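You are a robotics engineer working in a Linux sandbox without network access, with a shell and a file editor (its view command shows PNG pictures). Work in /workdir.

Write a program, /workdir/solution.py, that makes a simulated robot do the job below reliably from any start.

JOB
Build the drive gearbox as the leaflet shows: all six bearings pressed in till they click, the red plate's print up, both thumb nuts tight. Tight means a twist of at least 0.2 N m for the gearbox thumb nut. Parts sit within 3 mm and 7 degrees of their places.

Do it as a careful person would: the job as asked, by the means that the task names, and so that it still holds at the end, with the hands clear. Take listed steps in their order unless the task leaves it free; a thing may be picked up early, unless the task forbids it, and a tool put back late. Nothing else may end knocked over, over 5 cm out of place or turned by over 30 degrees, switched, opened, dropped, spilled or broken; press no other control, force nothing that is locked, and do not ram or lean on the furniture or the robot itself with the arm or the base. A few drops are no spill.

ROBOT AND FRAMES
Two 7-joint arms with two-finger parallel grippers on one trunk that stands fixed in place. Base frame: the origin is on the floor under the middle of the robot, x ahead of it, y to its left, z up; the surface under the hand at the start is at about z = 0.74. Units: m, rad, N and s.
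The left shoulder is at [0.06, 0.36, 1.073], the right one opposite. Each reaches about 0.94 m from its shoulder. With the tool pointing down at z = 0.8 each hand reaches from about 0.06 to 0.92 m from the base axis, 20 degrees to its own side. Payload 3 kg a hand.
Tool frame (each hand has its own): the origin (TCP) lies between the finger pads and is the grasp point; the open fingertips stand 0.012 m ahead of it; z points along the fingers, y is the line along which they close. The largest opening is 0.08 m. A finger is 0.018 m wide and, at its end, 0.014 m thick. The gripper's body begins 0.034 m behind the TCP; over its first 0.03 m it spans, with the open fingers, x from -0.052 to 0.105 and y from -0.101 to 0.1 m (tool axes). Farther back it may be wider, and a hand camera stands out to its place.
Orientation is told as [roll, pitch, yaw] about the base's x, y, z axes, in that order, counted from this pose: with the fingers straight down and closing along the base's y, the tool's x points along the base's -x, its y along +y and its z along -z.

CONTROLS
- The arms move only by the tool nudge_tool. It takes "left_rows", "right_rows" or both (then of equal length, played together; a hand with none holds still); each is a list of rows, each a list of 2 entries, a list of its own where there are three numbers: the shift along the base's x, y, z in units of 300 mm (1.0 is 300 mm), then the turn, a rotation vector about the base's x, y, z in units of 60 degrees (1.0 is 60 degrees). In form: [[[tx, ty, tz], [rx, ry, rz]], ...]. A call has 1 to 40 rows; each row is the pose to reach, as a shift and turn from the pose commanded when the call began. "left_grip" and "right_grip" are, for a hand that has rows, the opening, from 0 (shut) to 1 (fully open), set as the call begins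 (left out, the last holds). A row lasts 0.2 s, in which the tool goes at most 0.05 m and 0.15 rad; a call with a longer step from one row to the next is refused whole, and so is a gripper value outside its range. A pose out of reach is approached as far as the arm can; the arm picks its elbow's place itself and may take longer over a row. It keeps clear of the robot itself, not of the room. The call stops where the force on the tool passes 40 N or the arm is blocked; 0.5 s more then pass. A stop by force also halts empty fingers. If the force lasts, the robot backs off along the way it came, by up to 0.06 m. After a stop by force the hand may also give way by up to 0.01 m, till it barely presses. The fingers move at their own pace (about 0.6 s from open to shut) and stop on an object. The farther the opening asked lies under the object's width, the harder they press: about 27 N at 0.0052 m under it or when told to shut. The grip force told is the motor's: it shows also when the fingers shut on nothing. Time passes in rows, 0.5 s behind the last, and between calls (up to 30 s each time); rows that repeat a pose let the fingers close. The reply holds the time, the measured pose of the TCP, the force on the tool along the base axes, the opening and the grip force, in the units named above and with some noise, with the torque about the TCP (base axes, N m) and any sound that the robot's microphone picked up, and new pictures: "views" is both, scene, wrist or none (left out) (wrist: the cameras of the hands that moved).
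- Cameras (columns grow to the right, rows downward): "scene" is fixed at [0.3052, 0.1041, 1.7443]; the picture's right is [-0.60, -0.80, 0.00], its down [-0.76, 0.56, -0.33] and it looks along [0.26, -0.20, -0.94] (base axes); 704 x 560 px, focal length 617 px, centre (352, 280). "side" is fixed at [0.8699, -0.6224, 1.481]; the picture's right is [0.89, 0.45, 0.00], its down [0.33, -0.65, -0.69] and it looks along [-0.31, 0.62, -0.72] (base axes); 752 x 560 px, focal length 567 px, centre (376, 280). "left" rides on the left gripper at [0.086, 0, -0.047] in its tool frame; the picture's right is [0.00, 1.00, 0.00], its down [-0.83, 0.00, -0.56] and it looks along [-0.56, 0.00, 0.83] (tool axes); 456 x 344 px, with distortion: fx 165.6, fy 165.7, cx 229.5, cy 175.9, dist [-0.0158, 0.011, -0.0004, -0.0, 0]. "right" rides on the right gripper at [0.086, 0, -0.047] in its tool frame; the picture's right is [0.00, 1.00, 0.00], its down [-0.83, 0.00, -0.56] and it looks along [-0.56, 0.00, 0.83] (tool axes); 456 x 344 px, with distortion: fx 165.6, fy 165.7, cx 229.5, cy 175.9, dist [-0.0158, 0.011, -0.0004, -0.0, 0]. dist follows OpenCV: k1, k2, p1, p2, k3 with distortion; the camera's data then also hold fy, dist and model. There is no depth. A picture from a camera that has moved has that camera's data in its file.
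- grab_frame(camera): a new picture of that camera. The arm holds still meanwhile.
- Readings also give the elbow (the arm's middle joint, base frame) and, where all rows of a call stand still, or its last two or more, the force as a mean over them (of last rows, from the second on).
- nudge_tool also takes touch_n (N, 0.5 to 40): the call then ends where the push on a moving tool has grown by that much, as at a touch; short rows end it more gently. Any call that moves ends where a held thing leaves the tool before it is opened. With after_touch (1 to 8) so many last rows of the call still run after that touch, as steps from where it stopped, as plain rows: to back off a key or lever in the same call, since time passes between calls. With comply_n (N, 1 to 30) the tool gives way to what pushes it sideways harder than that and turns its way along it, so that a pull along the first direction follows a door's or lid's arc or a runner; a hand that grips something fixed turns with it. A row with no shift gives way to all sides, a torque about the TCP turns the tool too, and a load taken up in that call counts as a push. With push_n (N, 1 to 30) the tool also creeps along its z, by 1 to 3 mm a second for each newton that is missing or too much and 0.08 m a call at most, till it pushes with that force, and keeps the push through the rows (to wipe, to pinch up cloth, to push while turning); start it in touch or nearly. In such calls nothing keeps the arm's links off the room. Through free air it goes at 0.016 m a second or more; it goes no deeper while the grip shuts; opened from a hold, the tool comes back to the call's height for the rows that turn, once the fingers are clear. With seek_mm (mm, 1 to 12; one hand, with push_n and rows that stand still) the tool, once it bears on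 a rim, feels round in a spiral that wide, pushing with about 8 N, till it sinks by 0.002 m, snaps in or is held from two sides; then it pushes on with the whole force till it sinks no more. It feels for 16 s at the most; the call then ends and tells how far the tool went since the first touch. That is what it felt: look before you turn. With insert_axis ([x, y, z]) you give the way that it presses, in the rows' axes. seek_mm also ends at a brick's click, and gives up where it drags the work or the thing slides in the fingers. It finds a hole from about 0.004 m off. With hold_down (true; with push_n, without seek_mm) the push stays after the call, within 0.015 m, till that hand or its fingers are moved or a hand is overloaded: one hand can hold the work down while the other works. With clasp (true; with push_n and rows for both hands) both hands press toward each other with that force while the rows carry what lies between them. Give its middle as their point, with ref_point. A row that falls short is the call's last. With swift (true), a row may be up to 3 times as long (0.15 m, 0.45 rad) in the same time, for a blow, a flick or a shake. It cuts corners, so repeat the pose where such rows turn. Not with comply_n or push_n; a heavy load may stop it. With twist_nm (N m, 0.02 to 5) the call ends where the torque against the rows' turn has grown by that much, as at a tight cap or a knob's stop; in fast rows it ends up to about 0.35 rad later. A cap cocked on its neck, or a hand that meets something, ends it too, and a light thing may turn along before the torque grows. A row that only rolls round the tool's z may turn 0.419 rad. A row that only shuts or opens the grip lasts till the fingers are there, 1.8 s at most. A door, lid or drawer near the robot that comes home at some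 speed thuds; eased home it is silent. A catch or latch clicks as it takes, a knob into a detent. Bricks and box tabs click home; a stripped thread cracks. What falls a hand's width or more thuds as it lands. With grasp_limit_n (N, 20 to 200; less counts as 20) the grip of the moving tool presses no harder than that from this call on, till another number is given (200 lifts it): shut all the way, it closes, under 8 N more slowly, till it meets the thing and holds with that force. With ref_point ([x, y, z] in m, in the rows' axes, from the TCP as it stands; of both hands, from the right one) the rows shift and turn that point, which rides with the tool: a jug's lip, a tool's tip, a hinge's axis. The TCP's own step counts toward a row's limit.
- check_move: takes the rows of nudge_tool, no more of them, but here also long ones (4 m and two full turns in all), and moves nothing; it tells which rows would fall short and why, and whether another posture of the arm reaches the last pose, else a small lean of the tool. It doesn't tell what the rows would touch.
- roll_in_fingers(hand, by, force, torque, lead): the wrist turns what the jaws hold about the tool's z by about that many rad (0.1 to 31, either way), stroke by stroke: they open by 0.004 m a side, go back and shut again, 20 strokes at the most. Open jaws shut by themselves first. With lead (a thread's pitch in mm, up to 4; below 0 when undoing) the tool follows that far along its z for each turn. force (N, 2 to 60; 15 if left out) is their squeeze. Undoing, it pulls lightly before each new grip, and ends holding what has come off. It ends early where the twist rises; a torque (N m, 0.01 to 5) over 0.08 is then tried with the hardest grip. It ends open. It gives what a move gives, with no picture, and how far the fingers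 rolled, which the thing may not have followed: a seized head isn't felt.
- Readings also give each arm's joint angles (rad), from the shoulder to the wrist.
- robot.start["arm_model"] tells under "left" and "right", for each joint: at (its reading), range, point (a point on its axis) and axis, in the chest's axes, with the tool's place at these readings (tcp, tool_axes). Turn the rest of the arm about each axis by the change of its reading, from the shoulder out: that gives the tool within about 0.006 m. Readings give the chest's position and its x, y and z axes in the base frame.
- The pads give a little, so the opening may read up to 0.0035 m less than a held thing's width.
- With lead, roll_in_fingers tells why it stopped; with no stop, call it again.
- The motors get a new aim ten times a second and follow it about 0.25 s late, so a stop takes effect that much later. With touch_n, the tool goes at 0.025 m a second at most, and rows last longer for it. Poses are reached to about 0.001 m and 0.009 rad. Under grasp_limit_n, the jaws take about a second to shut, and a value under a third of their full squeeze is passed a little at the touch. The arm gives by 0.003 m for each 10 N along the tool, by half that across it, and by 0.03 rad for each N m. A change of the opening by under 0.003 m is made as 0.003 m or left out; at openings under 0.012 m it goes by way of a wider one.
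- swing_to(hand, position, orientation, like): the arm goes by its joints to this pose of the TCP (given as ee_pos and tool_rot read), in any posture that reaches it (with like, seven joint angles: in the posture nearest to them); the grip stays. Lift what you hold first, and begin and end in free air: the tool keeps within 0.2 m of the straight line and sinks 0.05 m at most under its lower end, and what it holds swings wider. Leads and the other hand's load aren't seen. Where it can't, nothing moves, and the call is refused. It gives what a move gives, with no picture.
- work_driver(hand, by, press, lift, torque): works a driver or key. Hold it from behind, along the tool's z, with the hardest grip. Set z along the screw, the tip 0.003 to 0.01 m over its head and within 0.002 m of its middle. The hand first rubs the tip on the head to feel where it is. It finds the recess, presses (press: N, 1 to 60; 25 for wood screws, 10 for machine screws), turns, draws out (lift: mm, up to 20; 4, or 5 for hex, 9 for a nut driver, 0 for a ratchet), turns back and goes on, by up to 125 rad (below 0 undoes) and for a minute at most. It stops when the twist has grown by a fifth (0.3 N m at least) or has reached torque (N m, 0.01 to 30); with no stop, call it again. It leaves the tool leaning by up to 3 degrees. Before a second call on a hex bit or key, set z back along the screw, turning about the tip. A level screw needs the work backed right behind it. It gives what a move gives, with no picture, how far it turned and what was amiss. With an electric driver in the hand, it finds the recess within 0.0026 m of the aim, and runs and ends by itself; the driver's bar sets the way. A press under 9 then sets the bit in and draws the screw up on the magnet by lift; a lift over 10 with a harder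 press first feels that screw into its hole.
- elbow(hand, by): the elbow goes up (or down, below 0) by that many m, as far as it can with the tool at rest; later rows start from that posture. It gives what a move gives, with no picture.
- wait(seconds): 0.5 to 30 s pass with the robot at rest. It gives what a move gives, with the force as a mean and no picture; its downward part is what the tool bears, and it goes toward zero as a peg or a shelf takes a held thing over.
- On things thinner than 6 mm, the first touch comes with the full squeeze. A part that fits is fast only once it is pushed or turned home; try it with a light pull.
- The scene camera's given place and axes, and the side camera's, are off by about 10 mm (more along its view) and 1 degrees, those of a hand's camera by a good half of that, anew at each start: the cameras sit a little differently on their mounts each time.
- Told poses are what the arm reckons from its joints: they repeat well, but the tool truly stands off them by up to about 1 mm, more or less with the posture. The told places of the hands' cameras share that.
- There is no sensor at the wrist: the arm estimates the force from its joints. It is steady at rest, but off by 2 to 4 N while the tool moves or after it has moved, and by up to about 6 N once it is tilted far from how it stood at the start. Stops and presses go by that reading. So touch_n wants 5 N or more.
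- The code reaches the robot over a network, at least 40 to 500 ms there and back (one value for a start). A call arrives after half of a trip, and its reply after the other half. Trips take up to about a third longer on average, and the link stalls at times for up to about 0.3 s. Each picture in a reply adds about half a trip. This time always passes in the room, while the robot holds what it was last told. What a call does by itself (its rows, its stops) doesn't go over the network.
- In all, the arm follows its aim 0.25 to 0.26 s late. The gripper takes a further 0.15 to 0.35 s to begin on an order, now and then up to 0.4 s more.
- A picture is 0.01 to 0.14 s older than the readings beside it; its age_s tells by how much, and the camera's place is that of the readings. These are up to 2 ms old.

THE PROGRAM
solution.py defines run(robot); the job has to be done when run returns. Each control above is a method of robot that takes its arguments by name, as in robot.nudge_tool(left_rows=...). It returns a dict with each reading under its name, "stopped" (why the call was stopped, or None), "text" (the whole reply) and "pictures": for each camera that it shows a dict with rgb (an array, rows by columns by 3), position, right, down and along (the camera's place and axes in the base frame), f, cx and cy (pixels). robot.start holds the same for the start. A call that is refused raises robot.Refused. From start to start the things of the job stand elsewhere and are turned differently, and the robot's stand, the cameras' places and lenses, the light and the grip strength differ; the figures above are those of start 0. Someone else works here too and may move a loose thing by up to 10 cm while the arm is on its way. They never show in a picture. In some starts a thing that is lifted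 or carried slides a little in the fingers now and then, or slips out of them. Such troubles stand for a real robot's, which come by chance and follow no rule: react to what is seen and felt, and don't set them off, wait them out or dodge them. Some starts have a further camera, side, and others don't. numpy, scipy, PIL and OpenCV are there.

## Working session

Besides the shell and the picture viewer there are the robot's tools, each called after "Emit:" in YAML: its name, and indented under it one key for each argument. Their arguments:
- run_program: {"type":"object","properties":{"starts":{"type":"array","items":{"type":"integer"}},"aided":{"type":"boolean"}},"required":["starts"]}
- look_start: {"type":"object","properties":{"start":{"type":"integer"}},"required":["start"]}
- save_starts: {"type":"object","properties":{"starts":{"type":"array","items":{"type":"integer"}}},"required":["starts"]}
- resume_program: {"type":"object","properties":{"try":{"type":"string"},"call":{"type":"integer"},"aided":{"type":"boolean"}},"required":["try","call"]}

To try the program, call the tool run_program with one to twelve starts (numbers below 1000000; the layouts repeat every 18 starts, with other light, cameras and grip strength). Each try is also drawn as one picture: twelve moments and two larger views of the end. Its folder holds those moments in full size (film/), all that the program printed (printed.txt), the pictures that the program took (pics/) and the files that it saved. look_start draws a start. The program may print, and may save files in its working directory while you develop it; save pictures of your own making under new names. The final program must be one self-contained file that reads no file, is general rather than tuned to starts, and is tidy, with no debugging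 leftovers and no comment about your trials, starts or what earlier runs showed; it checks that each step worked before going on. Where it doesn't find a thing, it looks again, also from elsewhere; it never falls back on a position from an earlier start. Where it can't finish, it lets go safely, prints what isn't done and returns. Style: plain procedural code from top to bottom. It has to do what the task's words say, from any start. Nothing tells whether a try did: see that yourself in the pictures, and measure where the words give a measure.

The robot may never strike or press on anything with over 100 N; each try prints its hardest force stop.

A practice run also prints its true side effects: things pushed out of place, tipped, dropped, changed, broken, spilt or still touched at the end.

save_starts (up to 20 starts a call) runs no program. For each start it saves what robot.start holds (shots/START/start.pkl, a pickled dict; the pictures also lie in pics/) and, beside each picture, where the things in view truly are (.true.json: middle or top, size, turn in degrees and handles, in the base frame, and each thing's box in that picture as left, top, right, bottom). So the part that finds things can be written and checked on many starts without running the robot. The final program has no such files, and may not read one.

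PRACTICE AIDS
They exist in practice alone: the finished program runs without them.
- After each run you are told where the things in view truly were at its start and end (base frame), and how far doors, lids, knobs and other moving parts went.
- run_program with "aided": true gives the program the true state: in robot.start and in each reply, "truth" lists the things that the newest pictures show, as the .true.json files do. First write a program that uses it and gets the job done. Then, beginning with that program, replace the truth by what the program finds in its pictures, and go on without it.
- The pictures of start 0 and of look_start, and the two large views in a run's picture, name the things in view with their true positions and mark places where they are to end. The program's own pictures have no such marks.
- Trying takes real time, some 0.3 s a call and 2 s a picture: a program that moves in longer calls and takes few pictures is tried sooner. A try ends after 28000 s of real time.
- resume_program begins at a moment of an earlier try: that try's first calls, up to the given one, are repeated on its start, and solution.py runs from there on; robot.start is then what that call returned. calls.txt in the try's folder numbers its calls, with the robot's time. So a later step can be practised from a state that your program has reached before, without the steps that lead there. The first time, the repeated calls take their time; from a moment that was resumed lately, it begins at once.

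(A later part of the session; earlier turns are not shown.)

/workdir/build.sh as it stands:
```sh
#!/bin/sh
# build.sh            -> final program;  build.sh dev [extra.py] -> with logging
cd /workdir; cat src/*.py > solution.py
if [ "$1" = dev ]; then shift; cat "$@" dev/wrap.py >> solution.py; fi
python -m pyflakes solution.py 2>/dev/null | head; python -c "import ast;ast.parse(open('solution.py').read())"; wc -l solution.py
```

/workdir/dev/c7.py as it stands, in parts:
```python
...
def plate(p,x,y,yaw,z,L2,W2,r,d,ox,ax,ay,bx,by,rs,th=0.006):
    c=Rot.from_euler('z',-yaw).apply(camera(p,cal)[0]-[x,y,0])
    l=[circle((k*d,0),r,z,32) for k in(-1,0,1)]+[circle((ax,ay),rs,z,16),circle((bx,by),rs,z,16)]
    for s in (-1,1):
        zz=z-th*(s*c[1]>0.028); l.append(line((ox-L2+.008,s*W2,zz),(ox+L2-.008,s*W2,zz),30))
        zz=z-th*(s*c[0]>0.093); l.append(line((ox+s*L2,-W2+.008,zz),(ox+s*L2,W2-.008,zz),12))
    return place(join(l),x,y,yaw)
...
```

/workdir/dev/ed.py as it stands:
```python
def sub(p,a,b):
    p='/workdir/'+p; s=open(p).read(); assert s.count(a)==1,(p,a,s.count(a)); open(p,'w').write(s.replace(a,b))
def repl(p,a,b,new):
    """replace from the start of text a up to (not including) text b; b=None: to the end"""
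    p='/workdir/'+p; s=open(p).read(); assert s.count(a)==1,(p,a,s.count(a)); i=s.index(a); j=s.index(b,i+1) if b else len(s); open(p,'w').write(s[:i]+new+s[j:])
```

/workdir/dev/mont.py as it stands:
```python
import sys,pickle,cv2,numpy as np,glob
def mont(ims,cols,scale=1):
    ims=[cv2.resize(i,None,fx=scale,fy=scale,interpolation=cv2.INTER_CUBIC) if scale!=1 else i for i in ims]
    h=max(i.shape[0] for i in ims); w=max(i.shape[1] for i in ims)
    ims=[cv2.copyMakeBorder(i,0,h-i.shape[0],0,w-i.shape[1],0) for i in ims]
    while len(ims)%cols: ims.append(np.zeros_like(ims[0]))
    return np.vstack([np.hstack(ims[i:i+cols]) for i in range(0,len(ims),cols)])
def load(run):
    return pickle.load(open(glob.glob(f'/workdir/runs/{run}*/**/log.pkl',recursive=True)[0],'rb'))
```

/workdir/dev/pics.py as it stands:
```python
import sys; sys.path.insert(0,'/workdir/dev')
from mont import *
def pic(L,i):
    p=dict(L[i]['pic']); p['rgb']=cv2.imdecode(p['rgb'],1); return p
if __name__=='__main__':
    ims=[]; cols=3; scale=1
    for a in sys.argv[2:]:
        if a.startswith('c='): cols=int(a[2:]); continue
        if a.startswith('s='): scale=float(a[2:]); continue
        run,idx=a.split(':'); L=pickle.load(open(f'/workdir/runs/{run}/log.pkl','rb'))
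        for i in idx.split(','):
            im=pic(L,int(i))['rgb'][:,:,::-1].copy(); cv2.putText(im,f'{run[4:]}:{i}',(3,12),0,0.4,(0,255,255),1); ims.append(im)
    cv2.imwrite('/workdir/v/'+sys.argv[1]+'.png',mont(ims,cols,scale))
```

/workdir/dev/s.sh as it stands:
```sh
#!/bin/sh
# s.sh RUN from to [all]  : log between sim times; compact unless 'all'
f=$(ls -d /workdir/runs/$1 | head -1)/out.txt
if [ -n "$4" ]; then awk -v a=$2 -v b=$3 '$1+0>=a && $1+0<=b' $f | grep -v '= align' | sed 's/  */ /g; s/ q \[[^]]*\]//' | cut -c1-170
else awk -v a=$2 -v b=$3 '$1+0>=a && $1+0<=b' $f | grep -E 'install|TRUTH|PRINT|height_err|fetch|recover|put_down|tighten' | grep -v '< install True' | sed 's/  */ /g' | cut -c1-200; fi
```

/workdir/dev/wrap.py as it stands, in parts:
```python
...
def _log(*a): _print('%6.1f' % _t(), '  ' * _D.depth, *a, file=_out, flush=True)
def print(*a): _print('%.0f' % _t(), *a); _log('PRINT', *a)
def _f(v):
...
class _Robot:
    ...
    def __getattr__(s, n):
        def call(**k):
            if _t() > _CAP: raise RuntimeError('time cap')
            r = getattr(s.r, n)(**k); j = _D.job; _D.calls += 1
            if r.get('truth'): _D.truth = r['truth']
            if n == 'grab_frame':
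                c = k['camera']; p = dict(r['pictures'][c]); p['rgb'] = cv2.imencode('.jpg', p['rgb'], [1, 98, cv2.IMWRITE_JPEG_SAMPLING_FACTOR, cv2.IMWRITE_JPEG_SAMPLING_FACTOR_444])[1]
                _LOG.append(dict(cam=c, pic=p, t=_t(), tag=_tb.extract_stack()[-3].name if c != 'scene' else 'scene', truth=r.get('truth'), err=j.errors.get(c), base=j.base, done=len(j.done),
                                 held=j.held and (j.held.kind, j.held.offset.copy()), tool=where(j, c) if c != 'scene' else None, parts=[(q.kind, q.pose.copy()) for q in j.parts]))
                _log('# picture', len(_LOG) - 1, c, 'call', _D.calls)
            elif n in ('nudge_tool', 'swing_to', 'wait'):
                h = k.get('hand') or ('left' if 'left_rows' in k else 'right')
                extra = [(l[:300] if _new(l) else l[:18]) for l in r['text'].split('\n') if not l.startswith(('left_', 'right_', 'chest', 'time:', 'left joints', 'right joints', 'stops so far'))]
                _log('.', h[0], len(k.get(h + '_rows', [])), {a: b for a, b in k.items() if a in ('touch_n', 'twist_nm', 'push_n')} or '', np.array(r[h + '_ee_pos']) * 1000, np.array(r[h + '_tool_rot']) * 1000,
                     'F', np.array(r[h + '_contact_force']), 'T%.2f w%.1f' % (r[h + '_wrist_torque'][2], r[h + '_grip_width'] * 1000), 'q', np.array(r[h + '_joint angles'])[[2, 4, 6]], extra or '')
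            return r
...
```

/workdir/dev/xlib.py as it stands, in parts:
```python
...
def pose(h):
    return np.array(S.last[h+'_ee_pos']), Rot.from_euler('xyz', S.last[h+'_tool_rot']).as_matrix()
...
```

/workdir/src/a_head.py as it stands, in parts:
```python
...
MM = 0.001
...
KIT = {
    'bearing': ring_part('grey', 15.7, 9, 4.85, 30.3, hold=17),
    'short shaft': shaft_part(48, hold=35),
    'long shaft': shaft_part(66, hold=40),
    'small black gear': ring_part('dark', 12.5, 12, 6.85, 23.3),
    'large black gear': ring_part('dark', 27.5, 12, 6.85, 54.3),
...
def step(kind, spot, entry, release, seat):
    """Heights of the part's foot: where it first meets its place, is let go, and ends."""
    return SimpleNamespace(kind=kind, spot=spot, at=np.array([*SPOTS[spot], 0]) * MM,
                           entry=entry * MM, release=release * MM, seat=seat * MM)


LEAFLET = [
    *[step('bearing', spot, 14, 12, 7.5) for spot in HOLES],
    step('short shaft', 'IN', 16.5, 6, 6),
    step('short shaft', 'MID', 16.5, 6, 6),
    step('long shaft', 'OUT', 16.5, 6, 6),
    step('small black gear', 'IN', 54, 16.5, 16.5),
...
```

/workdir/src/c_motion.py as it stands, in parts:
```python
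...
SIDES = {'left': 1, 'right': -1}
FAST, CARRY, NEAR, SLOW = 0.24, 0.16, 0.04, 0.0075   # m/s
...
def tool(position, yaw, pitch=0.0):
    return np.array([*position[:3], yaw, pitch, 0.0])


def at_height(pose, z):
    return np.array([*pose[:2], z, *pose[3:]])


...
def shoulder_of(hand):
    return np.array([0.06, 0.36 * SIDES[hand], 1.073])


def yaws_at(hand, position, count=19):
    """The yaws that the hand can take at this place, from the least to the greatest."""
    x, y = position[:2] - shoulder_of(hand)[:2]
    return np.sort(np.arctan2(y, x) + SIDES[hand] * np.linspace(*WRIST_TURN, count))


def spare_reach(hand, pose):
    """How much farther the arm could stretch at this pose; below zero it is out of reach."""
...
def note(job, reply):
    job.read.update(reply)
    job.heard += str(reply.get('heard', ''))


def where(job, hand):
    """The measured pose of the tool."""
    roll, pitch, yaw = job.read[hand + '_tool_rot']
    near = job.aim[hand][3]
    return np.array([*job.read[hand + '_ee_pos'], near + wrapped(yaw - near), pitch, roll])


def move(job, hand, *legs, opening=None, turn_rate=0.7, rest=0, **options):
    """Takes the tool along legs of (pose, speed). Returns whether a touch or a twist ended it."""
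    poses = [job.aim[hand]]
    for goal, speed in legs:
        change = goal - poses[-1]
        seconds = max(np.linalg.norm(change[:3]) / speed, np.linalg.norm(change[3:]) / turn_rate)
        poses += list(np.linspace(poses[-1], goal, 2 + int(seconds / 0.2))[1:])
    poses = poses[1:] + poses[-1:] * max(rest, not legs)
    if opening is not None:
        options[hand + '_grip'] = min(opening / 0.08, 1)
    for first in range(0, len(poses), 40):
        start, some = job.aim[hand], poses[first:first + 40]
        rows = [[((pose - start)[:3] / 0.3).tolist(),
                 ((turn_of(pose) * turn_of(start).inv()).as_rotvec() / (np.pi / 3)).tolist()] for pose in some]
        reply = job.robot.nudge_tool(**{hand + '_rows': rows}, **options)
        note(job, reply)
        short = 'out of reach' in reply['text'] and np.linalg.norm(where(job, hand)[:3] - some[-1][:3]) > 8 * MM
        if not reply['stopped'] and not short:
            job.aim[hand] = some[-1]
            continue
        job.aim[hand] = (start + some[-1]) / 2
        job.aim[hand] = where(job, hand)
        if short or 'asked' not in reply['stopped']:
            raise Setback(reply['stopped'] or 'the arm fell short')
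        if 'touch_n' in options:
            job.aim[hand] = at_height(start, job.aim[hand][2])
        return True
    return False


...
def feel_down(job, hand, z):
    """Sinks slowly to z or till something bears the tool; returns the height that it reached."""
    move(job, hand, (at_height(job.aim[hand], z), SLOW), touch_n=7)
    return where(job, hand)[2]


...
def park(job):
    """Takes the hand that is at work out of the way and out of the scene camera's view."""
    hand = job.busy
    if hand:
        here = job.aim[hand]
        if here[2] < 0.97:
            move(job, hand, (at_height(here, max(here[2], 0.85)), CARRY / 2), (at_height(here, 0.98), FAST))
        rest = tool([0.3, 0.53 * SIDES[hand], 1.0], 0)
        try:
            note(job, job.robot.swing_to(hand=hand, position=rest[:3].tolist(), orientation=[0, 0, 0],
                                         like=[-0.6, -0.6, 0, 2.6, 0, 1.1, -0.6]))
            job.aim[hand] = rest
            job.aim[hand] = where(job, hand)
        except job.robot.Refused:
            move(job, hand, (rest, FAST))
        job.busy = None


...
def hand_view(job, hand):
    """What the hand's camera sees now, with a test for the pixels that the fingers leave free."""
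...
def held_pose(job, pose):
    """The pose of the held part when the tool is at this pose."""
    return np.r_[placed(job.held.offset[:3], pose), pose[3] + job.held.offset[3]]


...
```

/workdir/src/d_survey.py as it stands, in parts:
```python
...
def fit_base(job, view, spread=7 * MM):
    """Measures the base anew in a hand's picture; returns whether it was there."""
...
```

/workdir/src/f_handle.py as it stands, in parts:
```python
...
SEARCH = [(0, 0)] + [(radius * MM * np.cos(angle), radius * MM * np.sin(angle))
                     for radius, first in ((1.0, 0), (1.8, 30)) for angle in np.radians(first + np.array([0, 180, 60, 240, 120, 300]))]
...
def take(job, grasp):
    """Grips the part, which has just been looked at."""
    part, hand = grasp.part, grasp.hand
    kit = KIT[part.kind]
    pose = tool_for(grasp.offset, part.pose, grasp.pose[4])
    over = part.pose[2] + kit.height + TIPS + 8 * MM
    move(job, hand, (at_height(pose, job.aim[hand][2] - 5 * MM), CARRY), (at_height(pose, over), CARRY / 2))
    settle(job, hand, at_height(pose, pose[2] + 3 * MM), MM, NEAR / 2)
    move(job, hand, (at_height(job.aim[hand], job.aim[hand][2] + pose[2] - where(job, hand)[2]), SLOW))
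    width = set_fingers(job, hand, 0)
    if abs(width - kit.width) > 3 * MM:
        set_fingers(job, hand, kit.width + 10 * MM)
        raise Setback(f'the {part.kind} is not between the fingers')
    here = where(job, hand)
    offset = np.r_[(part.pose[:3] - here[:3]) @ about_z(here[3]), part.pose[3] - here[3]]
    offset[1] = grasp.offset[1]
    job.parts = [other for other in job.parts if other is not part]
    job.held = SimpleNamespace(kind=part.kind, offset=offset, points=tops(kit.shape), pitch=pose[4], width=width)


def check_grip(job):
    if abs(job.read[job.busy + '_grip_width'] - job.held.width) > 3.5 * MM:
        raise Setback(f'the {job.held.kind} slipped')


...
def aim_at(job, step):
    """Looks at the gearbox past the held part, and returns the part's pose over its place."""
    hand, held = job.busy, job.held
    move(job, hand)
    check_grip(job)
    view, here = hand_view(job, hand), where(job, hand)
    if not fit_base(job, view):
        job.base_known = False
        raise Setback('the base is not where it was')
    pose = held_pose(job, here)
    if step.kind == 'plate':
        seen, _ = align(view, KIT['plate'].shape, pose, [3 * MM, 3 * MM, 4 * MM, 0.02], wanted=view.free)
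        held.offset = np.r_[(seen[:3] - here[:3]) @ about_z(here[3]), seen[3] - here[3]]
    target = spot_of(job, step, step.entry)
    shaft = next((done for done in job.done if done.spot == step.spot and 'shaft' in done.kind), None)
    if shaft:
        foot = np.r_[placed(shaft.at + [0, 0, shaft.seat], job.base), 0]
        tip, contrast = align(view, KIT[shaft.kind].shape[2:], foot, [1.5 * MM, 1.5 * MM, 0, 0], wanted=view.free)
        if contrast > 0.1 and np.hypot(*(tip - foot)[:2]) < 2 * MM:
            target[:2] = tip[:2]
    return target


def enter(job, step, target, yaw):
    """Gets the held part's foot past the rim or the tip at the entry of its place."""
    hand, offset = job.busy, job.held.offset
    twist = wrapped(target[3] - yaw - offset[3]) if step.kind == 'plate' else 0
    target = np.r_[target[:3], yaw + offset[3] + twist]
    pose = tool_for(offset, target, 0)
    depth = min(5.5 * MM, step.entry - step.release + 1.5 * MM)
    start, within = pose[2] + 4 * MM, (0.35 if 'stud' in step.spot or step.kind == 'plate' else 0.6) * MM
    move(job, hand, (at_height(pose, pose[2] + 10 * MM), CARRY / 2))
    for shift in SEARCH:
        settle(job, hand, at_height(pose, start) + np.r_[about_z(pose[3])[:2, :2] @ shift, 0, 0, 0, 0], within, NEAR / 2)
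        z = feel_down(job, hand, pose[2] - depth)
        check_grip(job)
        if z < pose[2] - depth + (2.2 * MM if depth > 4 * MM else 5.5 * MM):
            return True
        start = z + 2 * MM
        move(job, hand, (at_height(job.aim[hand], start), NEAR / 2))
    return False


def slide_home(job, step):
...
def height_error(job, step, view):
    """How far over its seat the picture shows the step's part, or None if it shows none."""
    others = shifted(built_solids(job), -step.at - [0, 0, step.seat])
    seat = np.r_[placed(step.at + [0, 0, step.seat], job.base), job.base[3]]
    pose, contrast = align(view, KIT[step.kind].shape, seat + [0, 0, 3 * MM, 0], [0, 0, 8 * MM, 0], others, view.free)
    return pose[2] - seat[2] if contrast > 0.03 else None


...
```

```bash
cd /workdir && grep -E 'TRY|BASE|height_err' runs/017_start9/out.txt | sed 's/  */ /g' | cut -c1-170; dev/s.sh 017_start9 300 380 all | cut -c1-130 | grep -vE 'w3[0-9]\.[0-9] $' | tail -45; grep -h "push_n" runs/017_start9/out.txt | sed 's/  */ /g; s/ q \[[^]]*\]//' | cut -c1-420 | head -3
```

```text
 91.2 = height_error standoff@IN stud -> 0.0009377
 141.6 = height_error standoff@OUT stud -> 0.0004451
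 191.6 = height_error plate@MID -> 0.000148
 221.9 TRY IN stud (1.2, 0) first -0.9 then -5.2 ok True [ 0.4 -0.2] 9.4s [([0.484, -0.243, 0.771], -3.0)]
 225.9 TRY IN stud (-0.6, 1.0) first -5.9 then -5.9 ok True [-0.3 0.4] 0.0s [([0.484, -0.243, 0.771], -3.0)]
 239.3 TRY IN stud (-0.6, -1.0) first -1.7 then -5.2 ok True [-0.2 -1.3] 9.2s [([0.483, -0.243, 0.771], -3.0)]
 243.3 TRY IN stud (0, 0) first -5.5 then -5.5 ok True [-0.2 -0.5] 0.0s [([0.483, -0.243, 0.771], -3.0)]
 391.8 BASE [ 480.9 -243.1 739.4 -52.7] [([0.483, -0.242, 0.771], -3.0)]
 424.9 BASE [ 480.5 -242.3 739.9 -59.3] [([0.483, -0.242, 0.771], -4.0)]
 466.4 BASE [ 480.9 -242.6 739.1 -56.7] [([0.483, -0.242, 0.771], -3.0)]
 509.1 BASE [ 481.1 -243. 739.3 -54.9] [([0.483, -0.243, 0.771], -3.0)]
 530.1 BASE [ 480.9 -243.3 739.2 -60.7] [([0.483, -0.243, 0.771], -3.0)]
 556.4 BASE [ 481.3 -242.8 739.4 -61.5] [([0.483, -0.242, 0.771], -3.0)]
 558.5 = height_error nut@IN stud -> 0.00213
 622.0 TRY OUT stud (1.2, 0) first -4.6 then -4.6 ok True [0.4 0.5] 0.0s [([0.483, -0.242, 0.771], -3.0)]
 626.0 TRY OUT stud (-0.6, 1.0) first -5.3 then -5.3 ok True [-0.4 1.1] 0.0s [([0.483, -0.242, 0.771], -3.0)]
 793.0 TRY OUT stud (1.2, 0) first -5.6 then -5.6 ok True [1.3 0.4] 0.0s [([0.483, -0.243, 0.771], -4.0)]
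 797.0 TRY OUT stud (-0.6, 1.0) first -5.2 then -5.2 ok True [0.4 0.8] 0.0s [([0.483, -0.243, 0.771], -4.0)]
 841.2 TRY OUT stud (1.2, 0) first -5.0 then -5.0 ok True [1. 0.2] 0.0s [([0.483, -0.243, 0.771], -4.0)]
 845.2 TRY OUT stud (-0.6, 1.0) first -5.0 then -5.0 ok True [0.1 0.8] 0.0s [([0.483, -0.243, 0.771], -4.0)]
 303.0 TOTAL 3.2367223854848914 False
 303.0 . l 3 [ 404.6 -252.5 806.3] [ -2. 2. 2016.] F [ 1.1 -0.1 1.4] T-0.16 w24.4 
 308.9 . l 1 [ 404.6 -252.6 807.8] [ -4. 1. 539.] F [ 1. 0.7 -0.6] T0.03 w24.4 
 310.5 . l 3 [ 404.6 -252.7 807.7] [ -4. 0. 539.] F [-2.9 7.4 14.2] T-0.03 w24.4 
 311.7 . l 13 {'twist_nm': 0.3} [ 404.8 -252.8 806.5] [ 2. 7. 2024.] F [-2.8 6.9 14.1] T-0.06 w24.4 
 314.9 TOTAL 4.000377294993427 False
 314.9 . l 3 [ 404.8 -252.3 806.5] [ 0. 5. 2024.] F [-0.6 -0.4 0.3] T-0.08 w24.4 
 321.0 . l 1 [ 405. -252.1 807.3] [ 2. 3. 541.] F [0. 0.2 0.2] T-0.03 w24.6 
 322.2 . l 3 [ 405.1 -252.1 807.3] [ 0. 3. 541.] F [-4.2 8. 15.6] T-0.02 w24.6 
 323.4 . l 13 {'twist_nm': 0.3} [ 404.7 -252.1 806.2] [ -2. 5. 2023.] F [-1.7 7.5 17.1] T0.05 w24.6 
 326.7 TOTAL 4.764509669331238 False
 326.7 . l 3 [ 404.7 -252.1 806.2] [ -2. 3. 2023.] F [0.9 0.4 2.2] T0.07 w24.6 
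 332.5 . l 1 [ 404.5 -252.7 807.3] [ 0. -4. 534.] F [0.9 0.7 1.2] T-0.06 w24.6 
 333.7 . l 3 [ 404.5 -252.8 807.3] [ 0. -4. 534.] F [-3.3 8.4 16.7] T-0.10 w24.6 
 334.9 . l 13 {'twist_nm': 0.3} [ 404.7 -252.8 806.2] [ -4. 5. 2025.] F [-2.9 6.7 14.6] T-0.05 w24.6 
 338.1 TOTAL 5.527209649181223 False
 338.1 . l 3 [ 404.7 -252.8 806.2] [ -4. 3. 2025.] F [0.4 1.5 0.7] T-0.03 w24.6 
 343.9 . l 1 [ 404.9 -252.3 807.8] [ 0. 0. 541.] F [0.6 2. 0.1] T0.15 w24.6 
 345.1 . l 3 [ 404.9 -252.3 807.7] [ 0. -2. 541.] F [-2.8 8.2 14.9] T0.16 w24.6 
 346.4 . l 35 {'twist_nm': 0.3} [ 405.1 -253.6 803.4] [ 0. 3. 2026.] F [-1. 1.7 8. ] T0.17 w24.6 
 355.0 TOTAL 6.290864558689758 False
 355.0 . l 2 [ 405. -253.6 803.4] [ 0. 2. 2023.] F [ 0.9 -2.1 3. ] T0.05 w24.6 
 360.4 . l 1 [ 404.3 -252.6 807.8] [ 4. -3. 541.] F [-1.3 -1. 0.2] T0.06 w24.6 
 361.4 . l 3 [ 404.4 -252.6 807.7] [ 2. -3. 541.] F [-5.8 7.3 15.9] T0.04 w24.6 
 362.6 . l 35 {'twist_nm': 0.3} [ 405. -252.3 803.4] [ -2. -4. -206.] F [1.2 0.1 0.4] T-0.13 w24.9 ['stopped in row 7 (']
 365.0 TOTAL 6.4097533011794035 True
 365.0 . l 3 [ 405. -252.3 803.4] [ -2. -4. -204.] F [-1.3 4.5 8.7] T-0.13 w24.6 
 366.2 . l 4 [ 405.3 -252.5 803.4] [ 0. -1. -255.] F [-0.5 4.4 9. ] T0.19 w24.6 
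 367.6 . l 4 [ 405.4 -252.5 803.4] [ 0. -7. -312.] F [1.1 3.8 7.7] T0.08 w24.6 
 369.0 . l 4 [ 405.4 -252.5 803.4] [ 0. -5. -379.] F [0.1 4.6 9.3] T0.13 w24.6 
 370.4 . l 28 {'twist_nm': 0.3} [ 405.5 -254.2 803.5] [ 0. 2. 2056.] F [0.1 0.6 0.2] T-0.05 w24.9 ['stopped in row 28 ']
 577.3 . l 2 {'push_n': 6} [ 563.3 -232.5 812.3] [ -2. 0. 208.] F [ 0.4 -0.9 1.7] T-0.06 w24.6 ['the left tool went since the first touch: [-0.0024, 0.0022, -0.0074]', 'stopped in row 2 (left hand): it sank and bears again, or is held from two sides; the commanded pose is now the measured one']
 630.2 . r 2 {'push_n': 6} [ 565.2 -232.3 812.9] [ -2. -2. 199.] F [ 0.6 0.3 -1.2] T-0.02 w24.4 ['the right tool went since the first touch: [0.0004, 0.0006, -0.0062]', 'stopped in row 2 (right hand): it sank and bears again, or is held from two sides; the commanded pose is now the measured one']
 670.6 . r 2 {'push_n': 6} [ 567.5 -232.5 812.1] [ 2. -3. 204.] F [-1.8 -0.3 -0.1] T-0.16 w24.2 ['the right tool went since the first touch: [-0.0005, 0.0001, -0.007]', 'stopped in row 2 (']
```

```bash
cd /workdir && dev/s.sh 017_start9 380 560 all | cut -c1-120 | grep -E "twist|TOTAL|\. l 4 " | grep -vE 'w3[0-9]\.[0-9] $' | awk '{$1=$1};1' | tail -42;  grep -E "TRY|'push_n'" runs/017_start9/out.txt | grep -c push_n; grep -h "push_n" runs/017_start9/out.txt | grep -o "touch: [^']*"; python dev/pics.py a 017_start13:24,25 017_start9:31,32,33 c=3; python - <<'E'
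import pickle
L=pickle.load(open('/workdir/runs/017_start9/log.pkl','rb'))
print([(i,l['tag'],round(l['t'])) for i,l in enumerate(L)][22:40])
E
grep -A8 'aim_at plate' runs/017_start13/out.txt | grep align | sed 's/  */ /g'
```

```text
435.5 TOTAL 7.744963103884556 True
436.7 . l 4 [ 404.7 -251.9 803.5] [ 0. -2. 40.] F [-2.9 2.6 7.9] T0.20 w24.2
438.1 . l 4 [ 405. -252. 803.4] [ 0. -5. -19.] F [-1.3 0.9 6.2] T0.17 w24.4
439.5 . l 4 [ 405.3 -252.1 803.4] [ -2. -7. -74.] F [0.5 2.9 8.6] T0.13 w24.4
440.9 . l 30 {'twist_nm': 0.3} [ 405.3 -253.2 803.5] [ 0. 2. 2143.] F [0.2 0.7 0.9] T0.07 w24.2 ['stopped in row 30 ']
450.8 TOTAL 8.392116595049824 True
452.0 . l 4 [ 405.3 -253.3 803.4] [ 0. 2. 2088.] F [-0.3 1.9 9.2] T0.01 w24.2
453.4 . l 4 [ 405.3 -253.4 803.4] [ -2. 0. 2030.] F [-0.1 2. 7.7] T0.20 w24.6
454.9 . l 4 [ 405.2 -253.5 803.4] [ -2. 0. 1969.] F [ 3. -1.4 5.8] T0.25 w24.6
456.3 . l 4 [ 405.1 -253.6 803.4] [ 0. 0. 1909.] F [ 2. -0.9 6.5] T0.20 w24.6
457.7 . l 4 [ 404.9 -253.4 803.4] [ 0. 4. 1847.] F [ 2.3 -2. 5. ] T0.26 w24.6
459.1 . l 4 [ 404.9 -253.4 803.4] [ 0. 0. 1787.] F [0.5 0.9 7.3] T-0.12 w24.6
469.2 . l 35 {'twist_nm': 0.3} [ 405. -252.1 804. ] [ 0. -1. -18.] F [ 0.6 1.2 -0.1] T-0.20 w24.4 ['stopped in row 5 ('
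471.7 TOTAL 8.480606743408918 True
471.7 . l 4 [ 405. -252.1 804. ] [ 0. -2. -14.] F [-1.5 3.8 7.7] T-0.08 w24.4
473.1 . l 4 [ 405.2 -252.1 803.7] [ -2. -5. -68.] F [-1.3 4.7 7.4] T0.11 w24.4
474.5 . l 4 [ 405. -252.4 803.5] [ 0. -5. -125.] F [-2.5 4.8 8.4] T0.08 w24.4
475.9 . l 4 [ 405.3 -252.4 803.4] [ -2. -5. -185.] F [0.3 2.4 7.7] T0.06 w24.4
477.4 . l 30 {'twist_nm': 0.3} [ 405.3 -252.5 803.5] [ 2. -7. -372.] F [ 1.7 -0.8 0.3] T-0.15 w24.6 ['stopped in row 3
478.6 TOTAL 8.510368717767102 True
479.8 . l 4 [ 405.1 -252.5 803.5] [ -2. -5. -421.] F [0.3 2.5 7.1] T0.18 w24.6
481.2 . l 4 [ 405.3 -252.6 803.5] [ -3. -2. -483.] F [ 0.9 -0.3 4.8] T0.12 w24.9
482.6 . l 4 [ 405.2 -252.6 803.5] [ 0. -2. -545.] F [0.1 2.6 6.2] T0.22 w24.6
484.0 . l 4 [ 405. -252.5 803.5] [ -2. -4. -602.] F [0.9 2.4 5.6] T0.17 w24.9
485.4 . l 4 [ 405.2 -252.7 803.5] [ 0. -3. -663.] F [0. 2.7 6.4] T0.12 w24.6
486.8 . l 4 [ 405.1 -252.7 803.5] [ -2. 0. -724.] F [0.2 1.5 7.4] T0.09 w24.6
488.2 . l 26 {'twist_nm': 0.3} [ 403.9 -252.7 803.4] [ 0. -2. -2731.] F [0.8 1.6 1.3] T-0.12 w24.6 ['stopped in row 16
494.8 TOTAL 8.829792688552535 True
496.0 . l 4 [ 403.9 -252.6 803.4] [ 2. -2. -2777.] F [-2.5 4.3 8.5] T0.14 w24.6
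497.4 . l 4 [ 403.8 -252.6 803.4] [ 1. -3. -2838.] F [-1.6 3.9 8.3] T0.12 w24.6
498.8 . l 4 [ 403.8 -252.5 803.4] [ 0. 2. -2897.] F [-2.5 5. 8.8] T0.12 w24.6
500.2 . l 10 {'twist_nm': 0.3} [ 404.9 -253.2 803.7] [ 0. 0. 2040.] F [0.2 2.4 7.7] T0.08 w24.2
503.3 TOTAL 9.04404473450785 False
511.8 . l 35 {'twist_nm': 0.3} [ 405.3 -253.2 803.6] [ 0. 2. 2042.] F [-0.2 -0.4 6.8] T0.13 w24.2
524.6 TOTAL 9.805948939642374 False
532.8 . l 35 {'twist_nm': 0.3} [ 404.5 -252. 803.5] [ 0. -4. -337.] F [-0.7 2. 1.9] T-0.03 w24.4 ['stopped in row 8 (']
535.8 TOTAL 9.946323599449425 True
537.0 . l 4 [ 405. -252.2 803.5] [ 0. -7. -393.] F [-0.9 4.4 8.2] T0.08 w24.2
538.4 . l 4 [ 405.7 -252.5 803.5] [ 1. -3. -445.] F [-0.1 4.6 7.3] T0.17 w24.6
539.8 . l 4 [ 405.7 -252.5 803.5] [ 0. -7. -506.] F [1.5 0.1 5.4] T0.08 w24.6
541.2 . l 27 {'twist_nm': 0.3} [ 405.2 -253. 803.7] [ 0. 2. 2035.] F [0.4 0.6 7.2] T0.40 w24.4
550.9 TOTAL 10.54191088905292 False
8
touch: [-0.0024, 0.0022, -0.0074]
touch: [0.0004, 0.0006, -0.0062]
touch: [-0.0005, 0.0001, -0.007]
touch: [-0.001, -0.0002, -0.0065]
[(22, 'look_at', 146), (23, 'look_at', 170), (24, 'aim_at', 182), (25, 'install', 192), (26, 'look_at', 196), (27, 'aim_at', 208), (28, 'tighten', 392), (29, 'tighten', 425), (30, 'tighten', 466), (31, 'tighten', 509), (32, 'tighten', 530), (33, 'tighten', 556), (34, 'tighten', 558), (35, 'look_at', 562), (36, 'aim_at', 573), (37, 'scene', 602), (38, 'look_at', 608), (39, 'aim_at', 618)]
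 286.4 = align (0.5013 0.04317 0.74 0.6429) (0.007 0.007 0 0.04667) -> ([501.5 40.5 740. 644.4] 0.2124)
 286.4 = align [501.5 40.5 740. 644.4] (0.0015 0.0015 0.002 0.01) -> ([502.2 40.1 738.5 646. ] 0.2297)
 286.4 = align [501.7 42.7 835.2 641.1] (0.003 0.003 0.004 0.02) -> ([503.6 45.5 831.4 639.3] 0.28)
```

View /workdir/v/a.png

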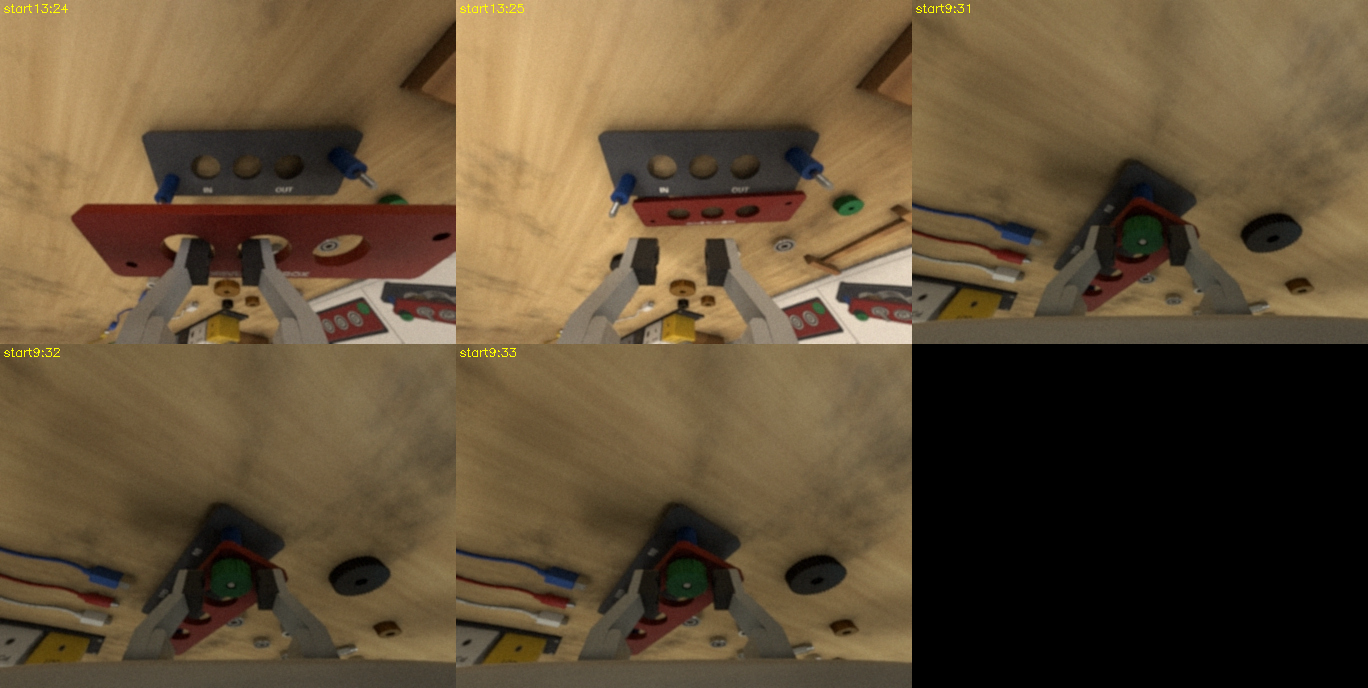

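```bash
cd /workdir
python - <<'E'
import sys; sys.path.insert(0,'dev')
from ed import *
sub('src/c_motion.py',"""        if short or 'asked' not in reply['stopped']:
""","""        if short or 'left the tool' in reply['stopped'] or not ('asked' in reply['stopped'] or 'seek_mm' in options):
""")
repl('src/c_motion.py',"        if here[2] < 0.97:","        try:","""        rest = tool([0.3, 0.53 * SIDES[hand], 1.0], 0)
        if here[2] < 0.97:
            inward = np.r_[(shoulder_of(hand) - here[:3])[:2] * (spare_reach(hand, here) < 0.06) / 15, 0, 0, 0, 0]
            move(job, hand, (at_height(here, max(here[2], 0.85)), CARRY / 2), (at_height(here + inward, 0.98), FAST))
""")
repl('src/f_handle.py',"    pose = held_pose(job, here)\n    if step.kind == 'plate':","    target = spot_of","")
sub('src/f_handle.py',"""    hand, held = job.busy, job.held
    move(job, hand)
    check_grip(job)
    view, here = hand_view(job, hand), where(job, hand)
""","""    hand = job.busy
    move(job, hand)
    check_grip(job)
    view = hand_view(job, hand)
""")
sub('src/f_handle.py',"""    offset[1] = grasp.offset[1]
""","""    offset[1] = grasp.offset[1]
    if part.kind == 'plate':   # the web between its holes centres the plate between the fingers
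        offset[[0, 3]] = grasp.offset[[0, 3]]
""")
sub('src/f_handle.py',"""        z = feel_down(job, hand, pose[2] - depth)
        check_grip(job)
        if z < pose[2] - depth + (2.2 * MM if depth > 4 * MM else 5.5 * MM):
            return True
""","""        z = feel_down(job, hand, pose[2] - depth)
        if z > entered and step.kind not in ('bearing', 'plate'):
            move(job, hand, push_n=6, seek_mm=4, rest=2)
            job.aim[hand] = where(job, hand)
            z = job.aim[hand][2]
        check_grip(job)
        if z < entered:
            return True
""")
sub('src/f_handle.py',"""    move(job, hand, (at_height(pose, pose[2] + 10 * MM), CARRY / 2))
    for shift in SEARCH:
""","""    entered = pose[2] - depth + (2.2 * MM if depth > 4 * MM else 5.5 * MM)
    move(job, hand, (at_height(pose, pose[2] + 10 * MM), CARRY / 2))
    for shift in SEARCH if step.kind in ('bearing', 'plate') else SEARCH[:2]:
""")
sub('dev/wrap.py',"""'T%.2f w%.1f' % (r[h + '_wrist_torque'][2], r[h + '_grip_width'] * 1000)""","""'T%.2f w%.1f g%.0f' % (r[h + '_wrist_torque'][2], r[h + '_grip_width'] * 1000, r[h + '_gripper_force'])""")
sub('dev/wrap.py',"('nudge_tool', 'swing_to', 'wait')","('nudge_tool', 'swing_to', 'wait', 'roll_in_fingers')")
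sub('dev/wrap.py',"h = k.get('hand') or ('left' if 'left_rows' in k else 'right')","h = k.get('hand') or ('left' if 'left_rows' in k else 'right' if 'right_rows' in k else j.busy)")
E
cat > dev/x1.py <<'E'

_ALL = list(LEAFLET)
_CAP = 700
_advance = advance
def advance(job):
    """skips to standoffs, plate and one nut, while all parts stay known"""
    _advance(job)
_lacking = lacking
def lacking(job, kind):
    have = job.parts + ([job.held] if job.held else [])
    return sum(s.kind == kind for s in _ALL if s not in job.done) - sum(part.kind == kind for part in have)
for _s in _ALL: _s.at = _s.at
_ALL = [SimpleNamespace(kind=s.kind, n=i) for i, s in enumerate(_ALL)]
def lacking(job, kind):
    have = job.parts + ([job.held] if job.held else [])
    return sum(s.kind == kind for s in _ALL) - sum(s.kind == kind for s in job.done) - sum(part.kind == kind for part in have)
LEAFLET[:] = [LEAFLET[i] for i in (12, 13, 14, 18)]
def tighten(job, step):
    hand = job.busy
    least, greatest = yaws_at(hand, job.aim[hand], 2)
    xy = job.aim[hand][:2].copy(); z = where(job, hand)[2]; width = KIT['nut'].width
    job.held = None
    def at(z, yaw): return tool([*xy, z], yaw)
    def T(): return job.read[hand + '_wrist_torque'][2]
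    def look(tag):
        view = hand_view(job, hand); fit_base(job, view)
        _log('BASE', tag, _f(job.base), [(t['centre'], t['yaw']) for t in _D.truth if 'base' in t['name']], height_error(job, step, view))
    def regrip(z, yaw):
        here = where(job, hand)
        move(job, hand, (at(here[2], here[3]), 0.02), rest=1)
        move(job, hand, opening=width + 8 * MM)
        move(job, hand, (at(z, job.aim[hand][3]), NEAR), (at(z, yaw), NEAR), turn_rate=2.0)
    def steps(tag, n, by, rate=0.7):
        out = []
        for k in range(n):
            move(job, hand, (job.aim[hand] - [0, 0, 0, by, 0, 0], NEAR), turn_rate=rate); out.append(T())
        _log('STEPS', tag, 'mean %.2f' % np.mean(out), np.array(out) * 100, 'z %.1f' % (where(job, hand)[2] * 1e3), 'Fz %.1f' % job.read[hand + '_contact_force'][2])
    total = 0; Z = 0.8085
    while total < 4.6 * 2 * np.pi:
        y = job.aim[hand][3]
        move(job, hand, (at(z - 2 * MM, y), 0.02)); move(job, hand, (at(z - 2 * MM, least), NEAR), turn_rate=2.0)
        total += y - least; z = Z
        regrip(Z, greatest); move(job, hand, opening=0)
    for k in range(3):
        steps('turns %.2f' % (total / 2 / np.pi), 15, 0.3); total += 4.5
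        regrip(Z, greatest); look('s'); move(job, hand, opening=0)
    steps('slow', 8, 0.05, 0.1); steps('fast', 5, 0.4, 2.0)
    for nm in (0.45, 0.35, 0.25):
        regrip(Z, greatest); move(job, hand, opening=0); y = where(job, hand)[3]
        stop = move(job, hand, (job.aim[hand] - [0, 0, 0, 0.8, 0, 0], NEAR), turn_rate=0.4, twist_nm=nm); _log('TWIST', nm, stop, y - where(job, hand)[3])
    regrip(0.8105, greatest); look('t'); move(job, hand, opening=0); out = []
    for k in range(9):
        move(job, hand, (job.aim[hand] - [0, 0, 0.002, 0, 0, 0], 0.01), rest=2); out.append((where(job, hand)[2] * 1e3, job.read[hand + '_contact_force'][2]))
        if out[-1][0] < 805 or out[-1][1] > 33: break
    _log('AXIAL', np.array(out).T.tolist(), 'grip', job.read[hand + '_gripper_force'])
    regrip(Z, greatest - 2); move(job, hand, opening=0)
    steps('undo', 8, -0.08, 0.4); steps('redo', 12, 0.08, 0.4)
    regrip(Z, greatest - 1.5)
    for nm in (0.25, 0.5):
        r = job.robot.roll_in_fingers(hand=hand, by=1.0, force=60, torque=nm, lead=1); note(job, r); job.aim[hand] = where(job, hand)
        _log('ROLL', nm, [l for l in r['text'].split('\n') if not l.startswith(('left_', 'right_', 'chest', 'time:', 'left joints', 'right joints'))])
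    move(job, hand, (at_height(job.aim[hand], 0.85), NEAR)); look('end')
    return True
E
./build.sh dev dev/x1.py
```

```text
1339 solution.py
```

Emit:
run_program:
  starts: [0,9,13,6]
  aided: true

```text
start 0: the program ran to its end; ended at 553 s after 308 calls; force stops 0; side effects: none; picture: runs/018_start0/film.png
truly, at the start (base frame, m): gearbox base middle [0.534, -0.107, 0.771], turned 175.0 degrees; front plate middle [0.76, -0.086, 0.757], turned -90.0 degrees; short gear shaft middle [0.616, -0.03, 0.764], turned 147.0 degrees; short gear shaft middle [0.555, 0.093, 0.764], turned -4.0 degrees; long gear shaft middle [0.671, 0.146, 0.78], turned -103.0 degrees; small black gear middle [0.627, -0.364, 0.746], turned -166.0 degrees; large black gear middle [0.491, -0.346, 0.746], turned -131.0 degrees; small bronze gear middle [0.611, 0.062, 0.746], turned 18.0 degrees; large bronze gear middle [0.456, -0.231, 0.746], turned 8.0 degrees; white spacer middle [0.715, -0.355, 0.747], turned 74.0 degrees; white spacer middle [0.567, -0.322, 0.747], turned -93.0 degrees; blue standoff middle [0.574, 0.003, 0.755], turned -43.0 degrees; blue standoff middle [0.572, -0.237, 0.755], turned -131.0 degrees; gearbox bearing middle [0.764, 0.218, 0.745], turned 150.0 degrees; gearbox bearing middle [0.692, 0.031, 0.745], turned -173.0 degrees; gearbox bearing middle [0.651, -0.288, 0.745], turned 123.0 degrees
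truly, at the end (base frame, m): gearbox base middle [0.535, -0.107, 0.771], turned 174.0 degrees; front plate middle [0.534, -0.107, 0.786], turned 174.0 degrees; short gear shaft middle [0.616, -0.03, 0.764], turned 147.0 degrees; short gear shaft middle [0.555, 0.093, 0.764], turned -4.0 degrees; long gear shaft middle [0.671, 0.146, 0.78], turned -103.0 degrees; small black gear middle [0.627, -0.364, 0.746], turned -166.0 degrees; large black gear middle [0.491, -0.346, 0.746], turned -131.0 degrees; small bronze gear middle [0.611, 0.062, 0.746], turned 18.0 degrees; large bronze gear middle [0.456, -0.231, 0.746], turned 8.0 degrees; white spacer middle [0.715, -0.355, 0.747], turned 74.0 degrees; white spacer middle [0.567, -0.322, 0.747], turned -93.0 degrees; blue standoff middle [0.614, -0.1, 0.769], turned -13.0 degrees; blue standoff middle [0.453, -0.113, 0.769], turned 46.0 degrees; gearbox bearing middle [0.764, 0.218, 0.745], turned 150.0 degrees; gearbox bearing middle [0.692, 0.031, 0.745], turned -173.0 degrees; gearbox bearing middle [0.651, -0.288, 0.745], turned 123.0 degrees

start 9: the program ran to its end; ended at 550 s after 312 calls; force stops 0; side effects: none; picture: runs/018_start9/film.png
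truly, at the start (base frame, m): gearbox base middle [0.483, -0.242, 0.771], turned -3.0 degrees; front plate middle [0.764, -0.013, 0.757], turned -81.0 degrees; short gear shaft middle [0.57, 0.059, 0.764], turned -121.0 degrees; short gear shaft middle [0.628, 0.091, 0.764], turned -13.0 degrees; long gear shaft middle [0.65, 0.232, 0.78], turned -86.0 degrees; small black gear middle [0.54, 0.015, 0.746], turned -3.0 degrees; large black gear middle [0.389, -0.092, 0.746], turned -85.0 degrees; small bronze gear middle [0.446, 0.064, 0.746], turned -143.0 degrees; large bronze gear middle [0.709, -0.238, 0.746], turned 168.0 degrees; white spacer middle [0.528, -0.07, 0.747], turned -42.0 degrees; white spacer middle [0.614, -0.249, 0.747], turned 8.0 degrees; blue standoff middle [0.745, 0.145, 0.755], turned -92.0 degrees; blue standoff middle [0.597, -0.176, 0.755], turned -98.0 degrees; gearbox bearing middle [0.561, 0.156, 0.745], turned -103.0 degrees; gearbox bearing middle [0.614, 0.011, 0.745], turned -82.0 degrees; gearbox bearing middle [0.593, -0.071, 0.745], turned -164.0 degrees
truly, at the end (base frame, m): gearbox base middle [0.5, -0.238, 0.771], turned -10.0 degrees; front plate middle [0.501, -0.238, 0.786], turned -10.0 degrees; short gear shaft middle [0.57, 0.059, 0.764], turned -121.0 degrees; short gear shaft middle [0.628, 0.091, 0.764], turned -13.0 degrees; long gear shaft middle [0.65, 0.232, 0.78], turned -86.0 degrees; small black gear middle [0.54, 0.015, 0.746], turned -3.0 degrees; large black gear middle [0.389, -0.092, 0.746], turned -85.0 degrees; small bronze gear middle [0.446, 0.064, 0.746], turned -143.0 degrees; large bronze gear middle [0.709, -0.238, 0.746], turned 168.0 degrees; white spacer middle [0.528, -0.07, 0.747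], turned -42.0 degrees; white spacer middle [0.614, -0.249, 0.747], turned 8.0 degrees; blue standoff middle [0.421, -0.239, 0.769], turned 87.0 degrees; blue standoff middle [0.581, -0.238, 0.769], turned -111.0 degrees; gearbox bearing middle [0.561, 0.156, 0.745], turned -103.0 degrees; gearbox bearing middle [0.614, 0.011, 0.745], turned -82.0 degrees; gearbox bearing middle [0.593, -0.071, 0.745], turned -164.0 degrees
366 Step 4: stopped in row 3 (right hand): the held thing left the tool; the commanded pose is now the measured one.
381 Step 4: no base where the scene camera saw it.
395 Step 4: no base where the scene camera saw it.
410 Step 4: no base where the scene camera saw it.
423 Step 4: no base where the scene camera saw it.
438 Step 4: no base where the scene camera saw it.
451 Step 4: no base where the scene camera saw it.
465 Step 4: no base where the scene camera saw it.
479 Step 4: no base where the scene camera saw it.
493 Step 4: no base where the scene camera saw it.
506 Step 4: no base where the scene camera saw it.
520 Step 4: no base where the scene camera saw it.
533 Step 4: no base where the scene camera saw it.
546 Step 4: no base where the scene camera saw it.
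550 Not done: nut at IN stud.

start 13: the program ran to its end; ended at 590 s after 316 calls; force stops 0; side effects: none; picture: runs/018_start13/film.png
truly, at the start (base frame, m): gearbox base middle [0.503, 0.042, 0.771], turned 37.0 degrees; front plate middle [0.776, 0.073, 0.757], turned -83.0 degrees; short gear shaft middle [0.697, 0.261, 0.764], turned 76.0 degrees; short gear shaft middle [0.642, 0.355, 0.764], turned 110.0 degrees; long gear shaft middle [0.665, 0.197, 0.78], turned -83.0 degrees; small black gear middle [0.701, -0.269, 0.746], turned -179.0 degrees; large black gear middle [0.526, -0.189, 0.746], turned -62.0 degrees; small bronze gear middle [0.736, -0.223, 0.746], turned -2.0 degrees; large bronze gear middle [0.653, -0.205, 0.746], turned 177.0 degrees; white spacer middle [0.524, -0.266, 0.747], turned -19.0 degrees; white spacer middle [0.636, -0.05, 0.747], turned 177.0 degrees; blue standoff middle [0.456, 0.24, 0.755], turned 33.0 degrees; blue standoff middle [0.599, -0.105, 0.755], turned 155.0 degrees; gearbox bearing middle [0.554, 0.352, 0.745], turned -59.0 degrees; gearbox bearing middle [0.686, 0.006, 0.745], turned -25.0 degrees; gearbox bearing middle [0.8, 0.312, 0.745], turned -5.0 degrees
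truly, at the end (base frame, m): gearbox base middle [0.503, 0.041, 0.771], turned 37.0 degrees; front plate middle [0.504, 0.041, 0.786], turned 37.0 degrees; short gear shaft middle [0.697, 0.261, 0.764], turned 76.0 degrees; short gear shaft middle [0.642, 0.355, 0.764], turned 110.0 degrees; long gear shaft middle [0.665, 0.197, 0.78], turned -83.0 degrees; small black gear middle [0.701, -0.269, 0.746], turned -179.0 degrees; large black gear middle [0.526, -0.189, 0.746], turned -62.0 degrees; small bronze gear middle [0.736, -0.223, 0.746], turned -2.0 degrees; large bronze gear middle [0.653, -0.205, 0.746], turned 177.0 degrees; white spacer middle [0.524, -0.266, 0.747], turned -19.0 degrees; white spacer middle [0.636, -0.05, 0.747], turned 177.0 degrees; blue standoff middle [0.449, -0.017, 0.769], turned -109.0 degrees; blue standoff middle [0.559, 0.1, 0.769], turned -33.0 degrees; gearbox bearing middle [0.554, 0.352, 0.745], turned -59.0 degrees; gearbox bearing middle [0.686, 0.006, 0.745], turned -25.0 degrees; gearbox bearing middle [0.8, 0.312, 0.745], turned -5.0 degrees

start 6: the program ran to its end; ended at 608 s after 345 calls; force stops 0; side effects: none; picture: runs/018_start6/film.png
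truly, at the start (base frame, m): gearbox base middle [0.499, -0.078, 0.771], turned 178.0 degrees; front plate middle [0.779, -0.105, 0.757], turned -89.0 degrees; short gear shaft middle [0.751, 0.066, 0.764], turned 160.0 degrees; short gear shaft middle [0.636, 0.241, 0.764], turned 63.0 degrees; long gear shaft middle [0.618, 0.123, 0.78], turned -102.0 degrees; small black gear middle [0.573, 0.059, 0.746], turned -42.0 degrees; large black gear middle [0.559, -0.347, 0.746], turned -26.0 degrees; small bronze gear middle [0.579, -0.178, 0.746], turned -52.0 degrees; large bronze gear middle [0.767, -0.343, 0.746], turned -4.0 degrees; white spacer middle [0.712, -0.178, 0.747], turned -82.0 degrees; white spacer middle [0.68, -0.095, 0.747], turned 112.0 degrees; blue standoff middle [0.796, 0.101, 0.755], turned -76.0 degrees; blue standoff middle [0.666, 0.044, 0.755], turned -89.0 degrees; gearbox bearing middle [0.644, -0.175, 0.745], turned -167.0 degrees; gearbox bearing middle [0.666, -0.007, 0.745], turned 78.0 degrees; gearbox bearing middle [0.386, -0.256, 0.745], turned 9.0 degrees
truly, at the end (base frame, m): gearbox base middle [0.499, -0.077, 0.771], turned 177.0 degrees; front plate middle [0.498, -0.076, 0.786], turned 177.0 degrees; short gear shaft middle [0.751, 0.066, 0.764], turned 160.0 degrees; short gear shaft middle [0.636, 0.241, 0.764], turned 63.0 degrees; long gear shaft middle [0.618, 0.123, 0.78], turned -102.0 degrees; small black gear middle [0.573, 0.059, 0.746], turned -42.0 degrees; large black gear middle [0.559, -0.347, 0.746], turned -26.0 degrees; small bronze gear middle [0.579, -0.178, 0.746], turned -52.0 degrees; large bronze gear middle [0.767, -0.343, 0.746], turned -4.0 degrees; white spacer middle [0.712, -0.178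, 0.747], turned -82.0 degrees; white spacer middle [0.68, -0.095, 0.747], turned 112.0 degrees; blue standoff middle [0.419, -0.087, 0.769], turned 122.0 degrees; blue standoff middle [0.578, -0.067, 0.769], turned -78.0 degrees; gearbox bearing middle [0.644, -0.175, 0.745], turned -167.0 degrees; gearbox bearing middle [0.666, -0.007, 0.745], turned 78.0 degrees; gearbox bearing middle [0.386, -0.256, 0.745], turned 9.0 degrees
75 Step 1: no long shaft where it was seen.
93 Step 1: no long shaft where it was seen.
110 Step 1: no long shaft where it was seen.
126 Step 1: no long shaft where it was seen.
146 Step 1: no standoff where it was seen.
```

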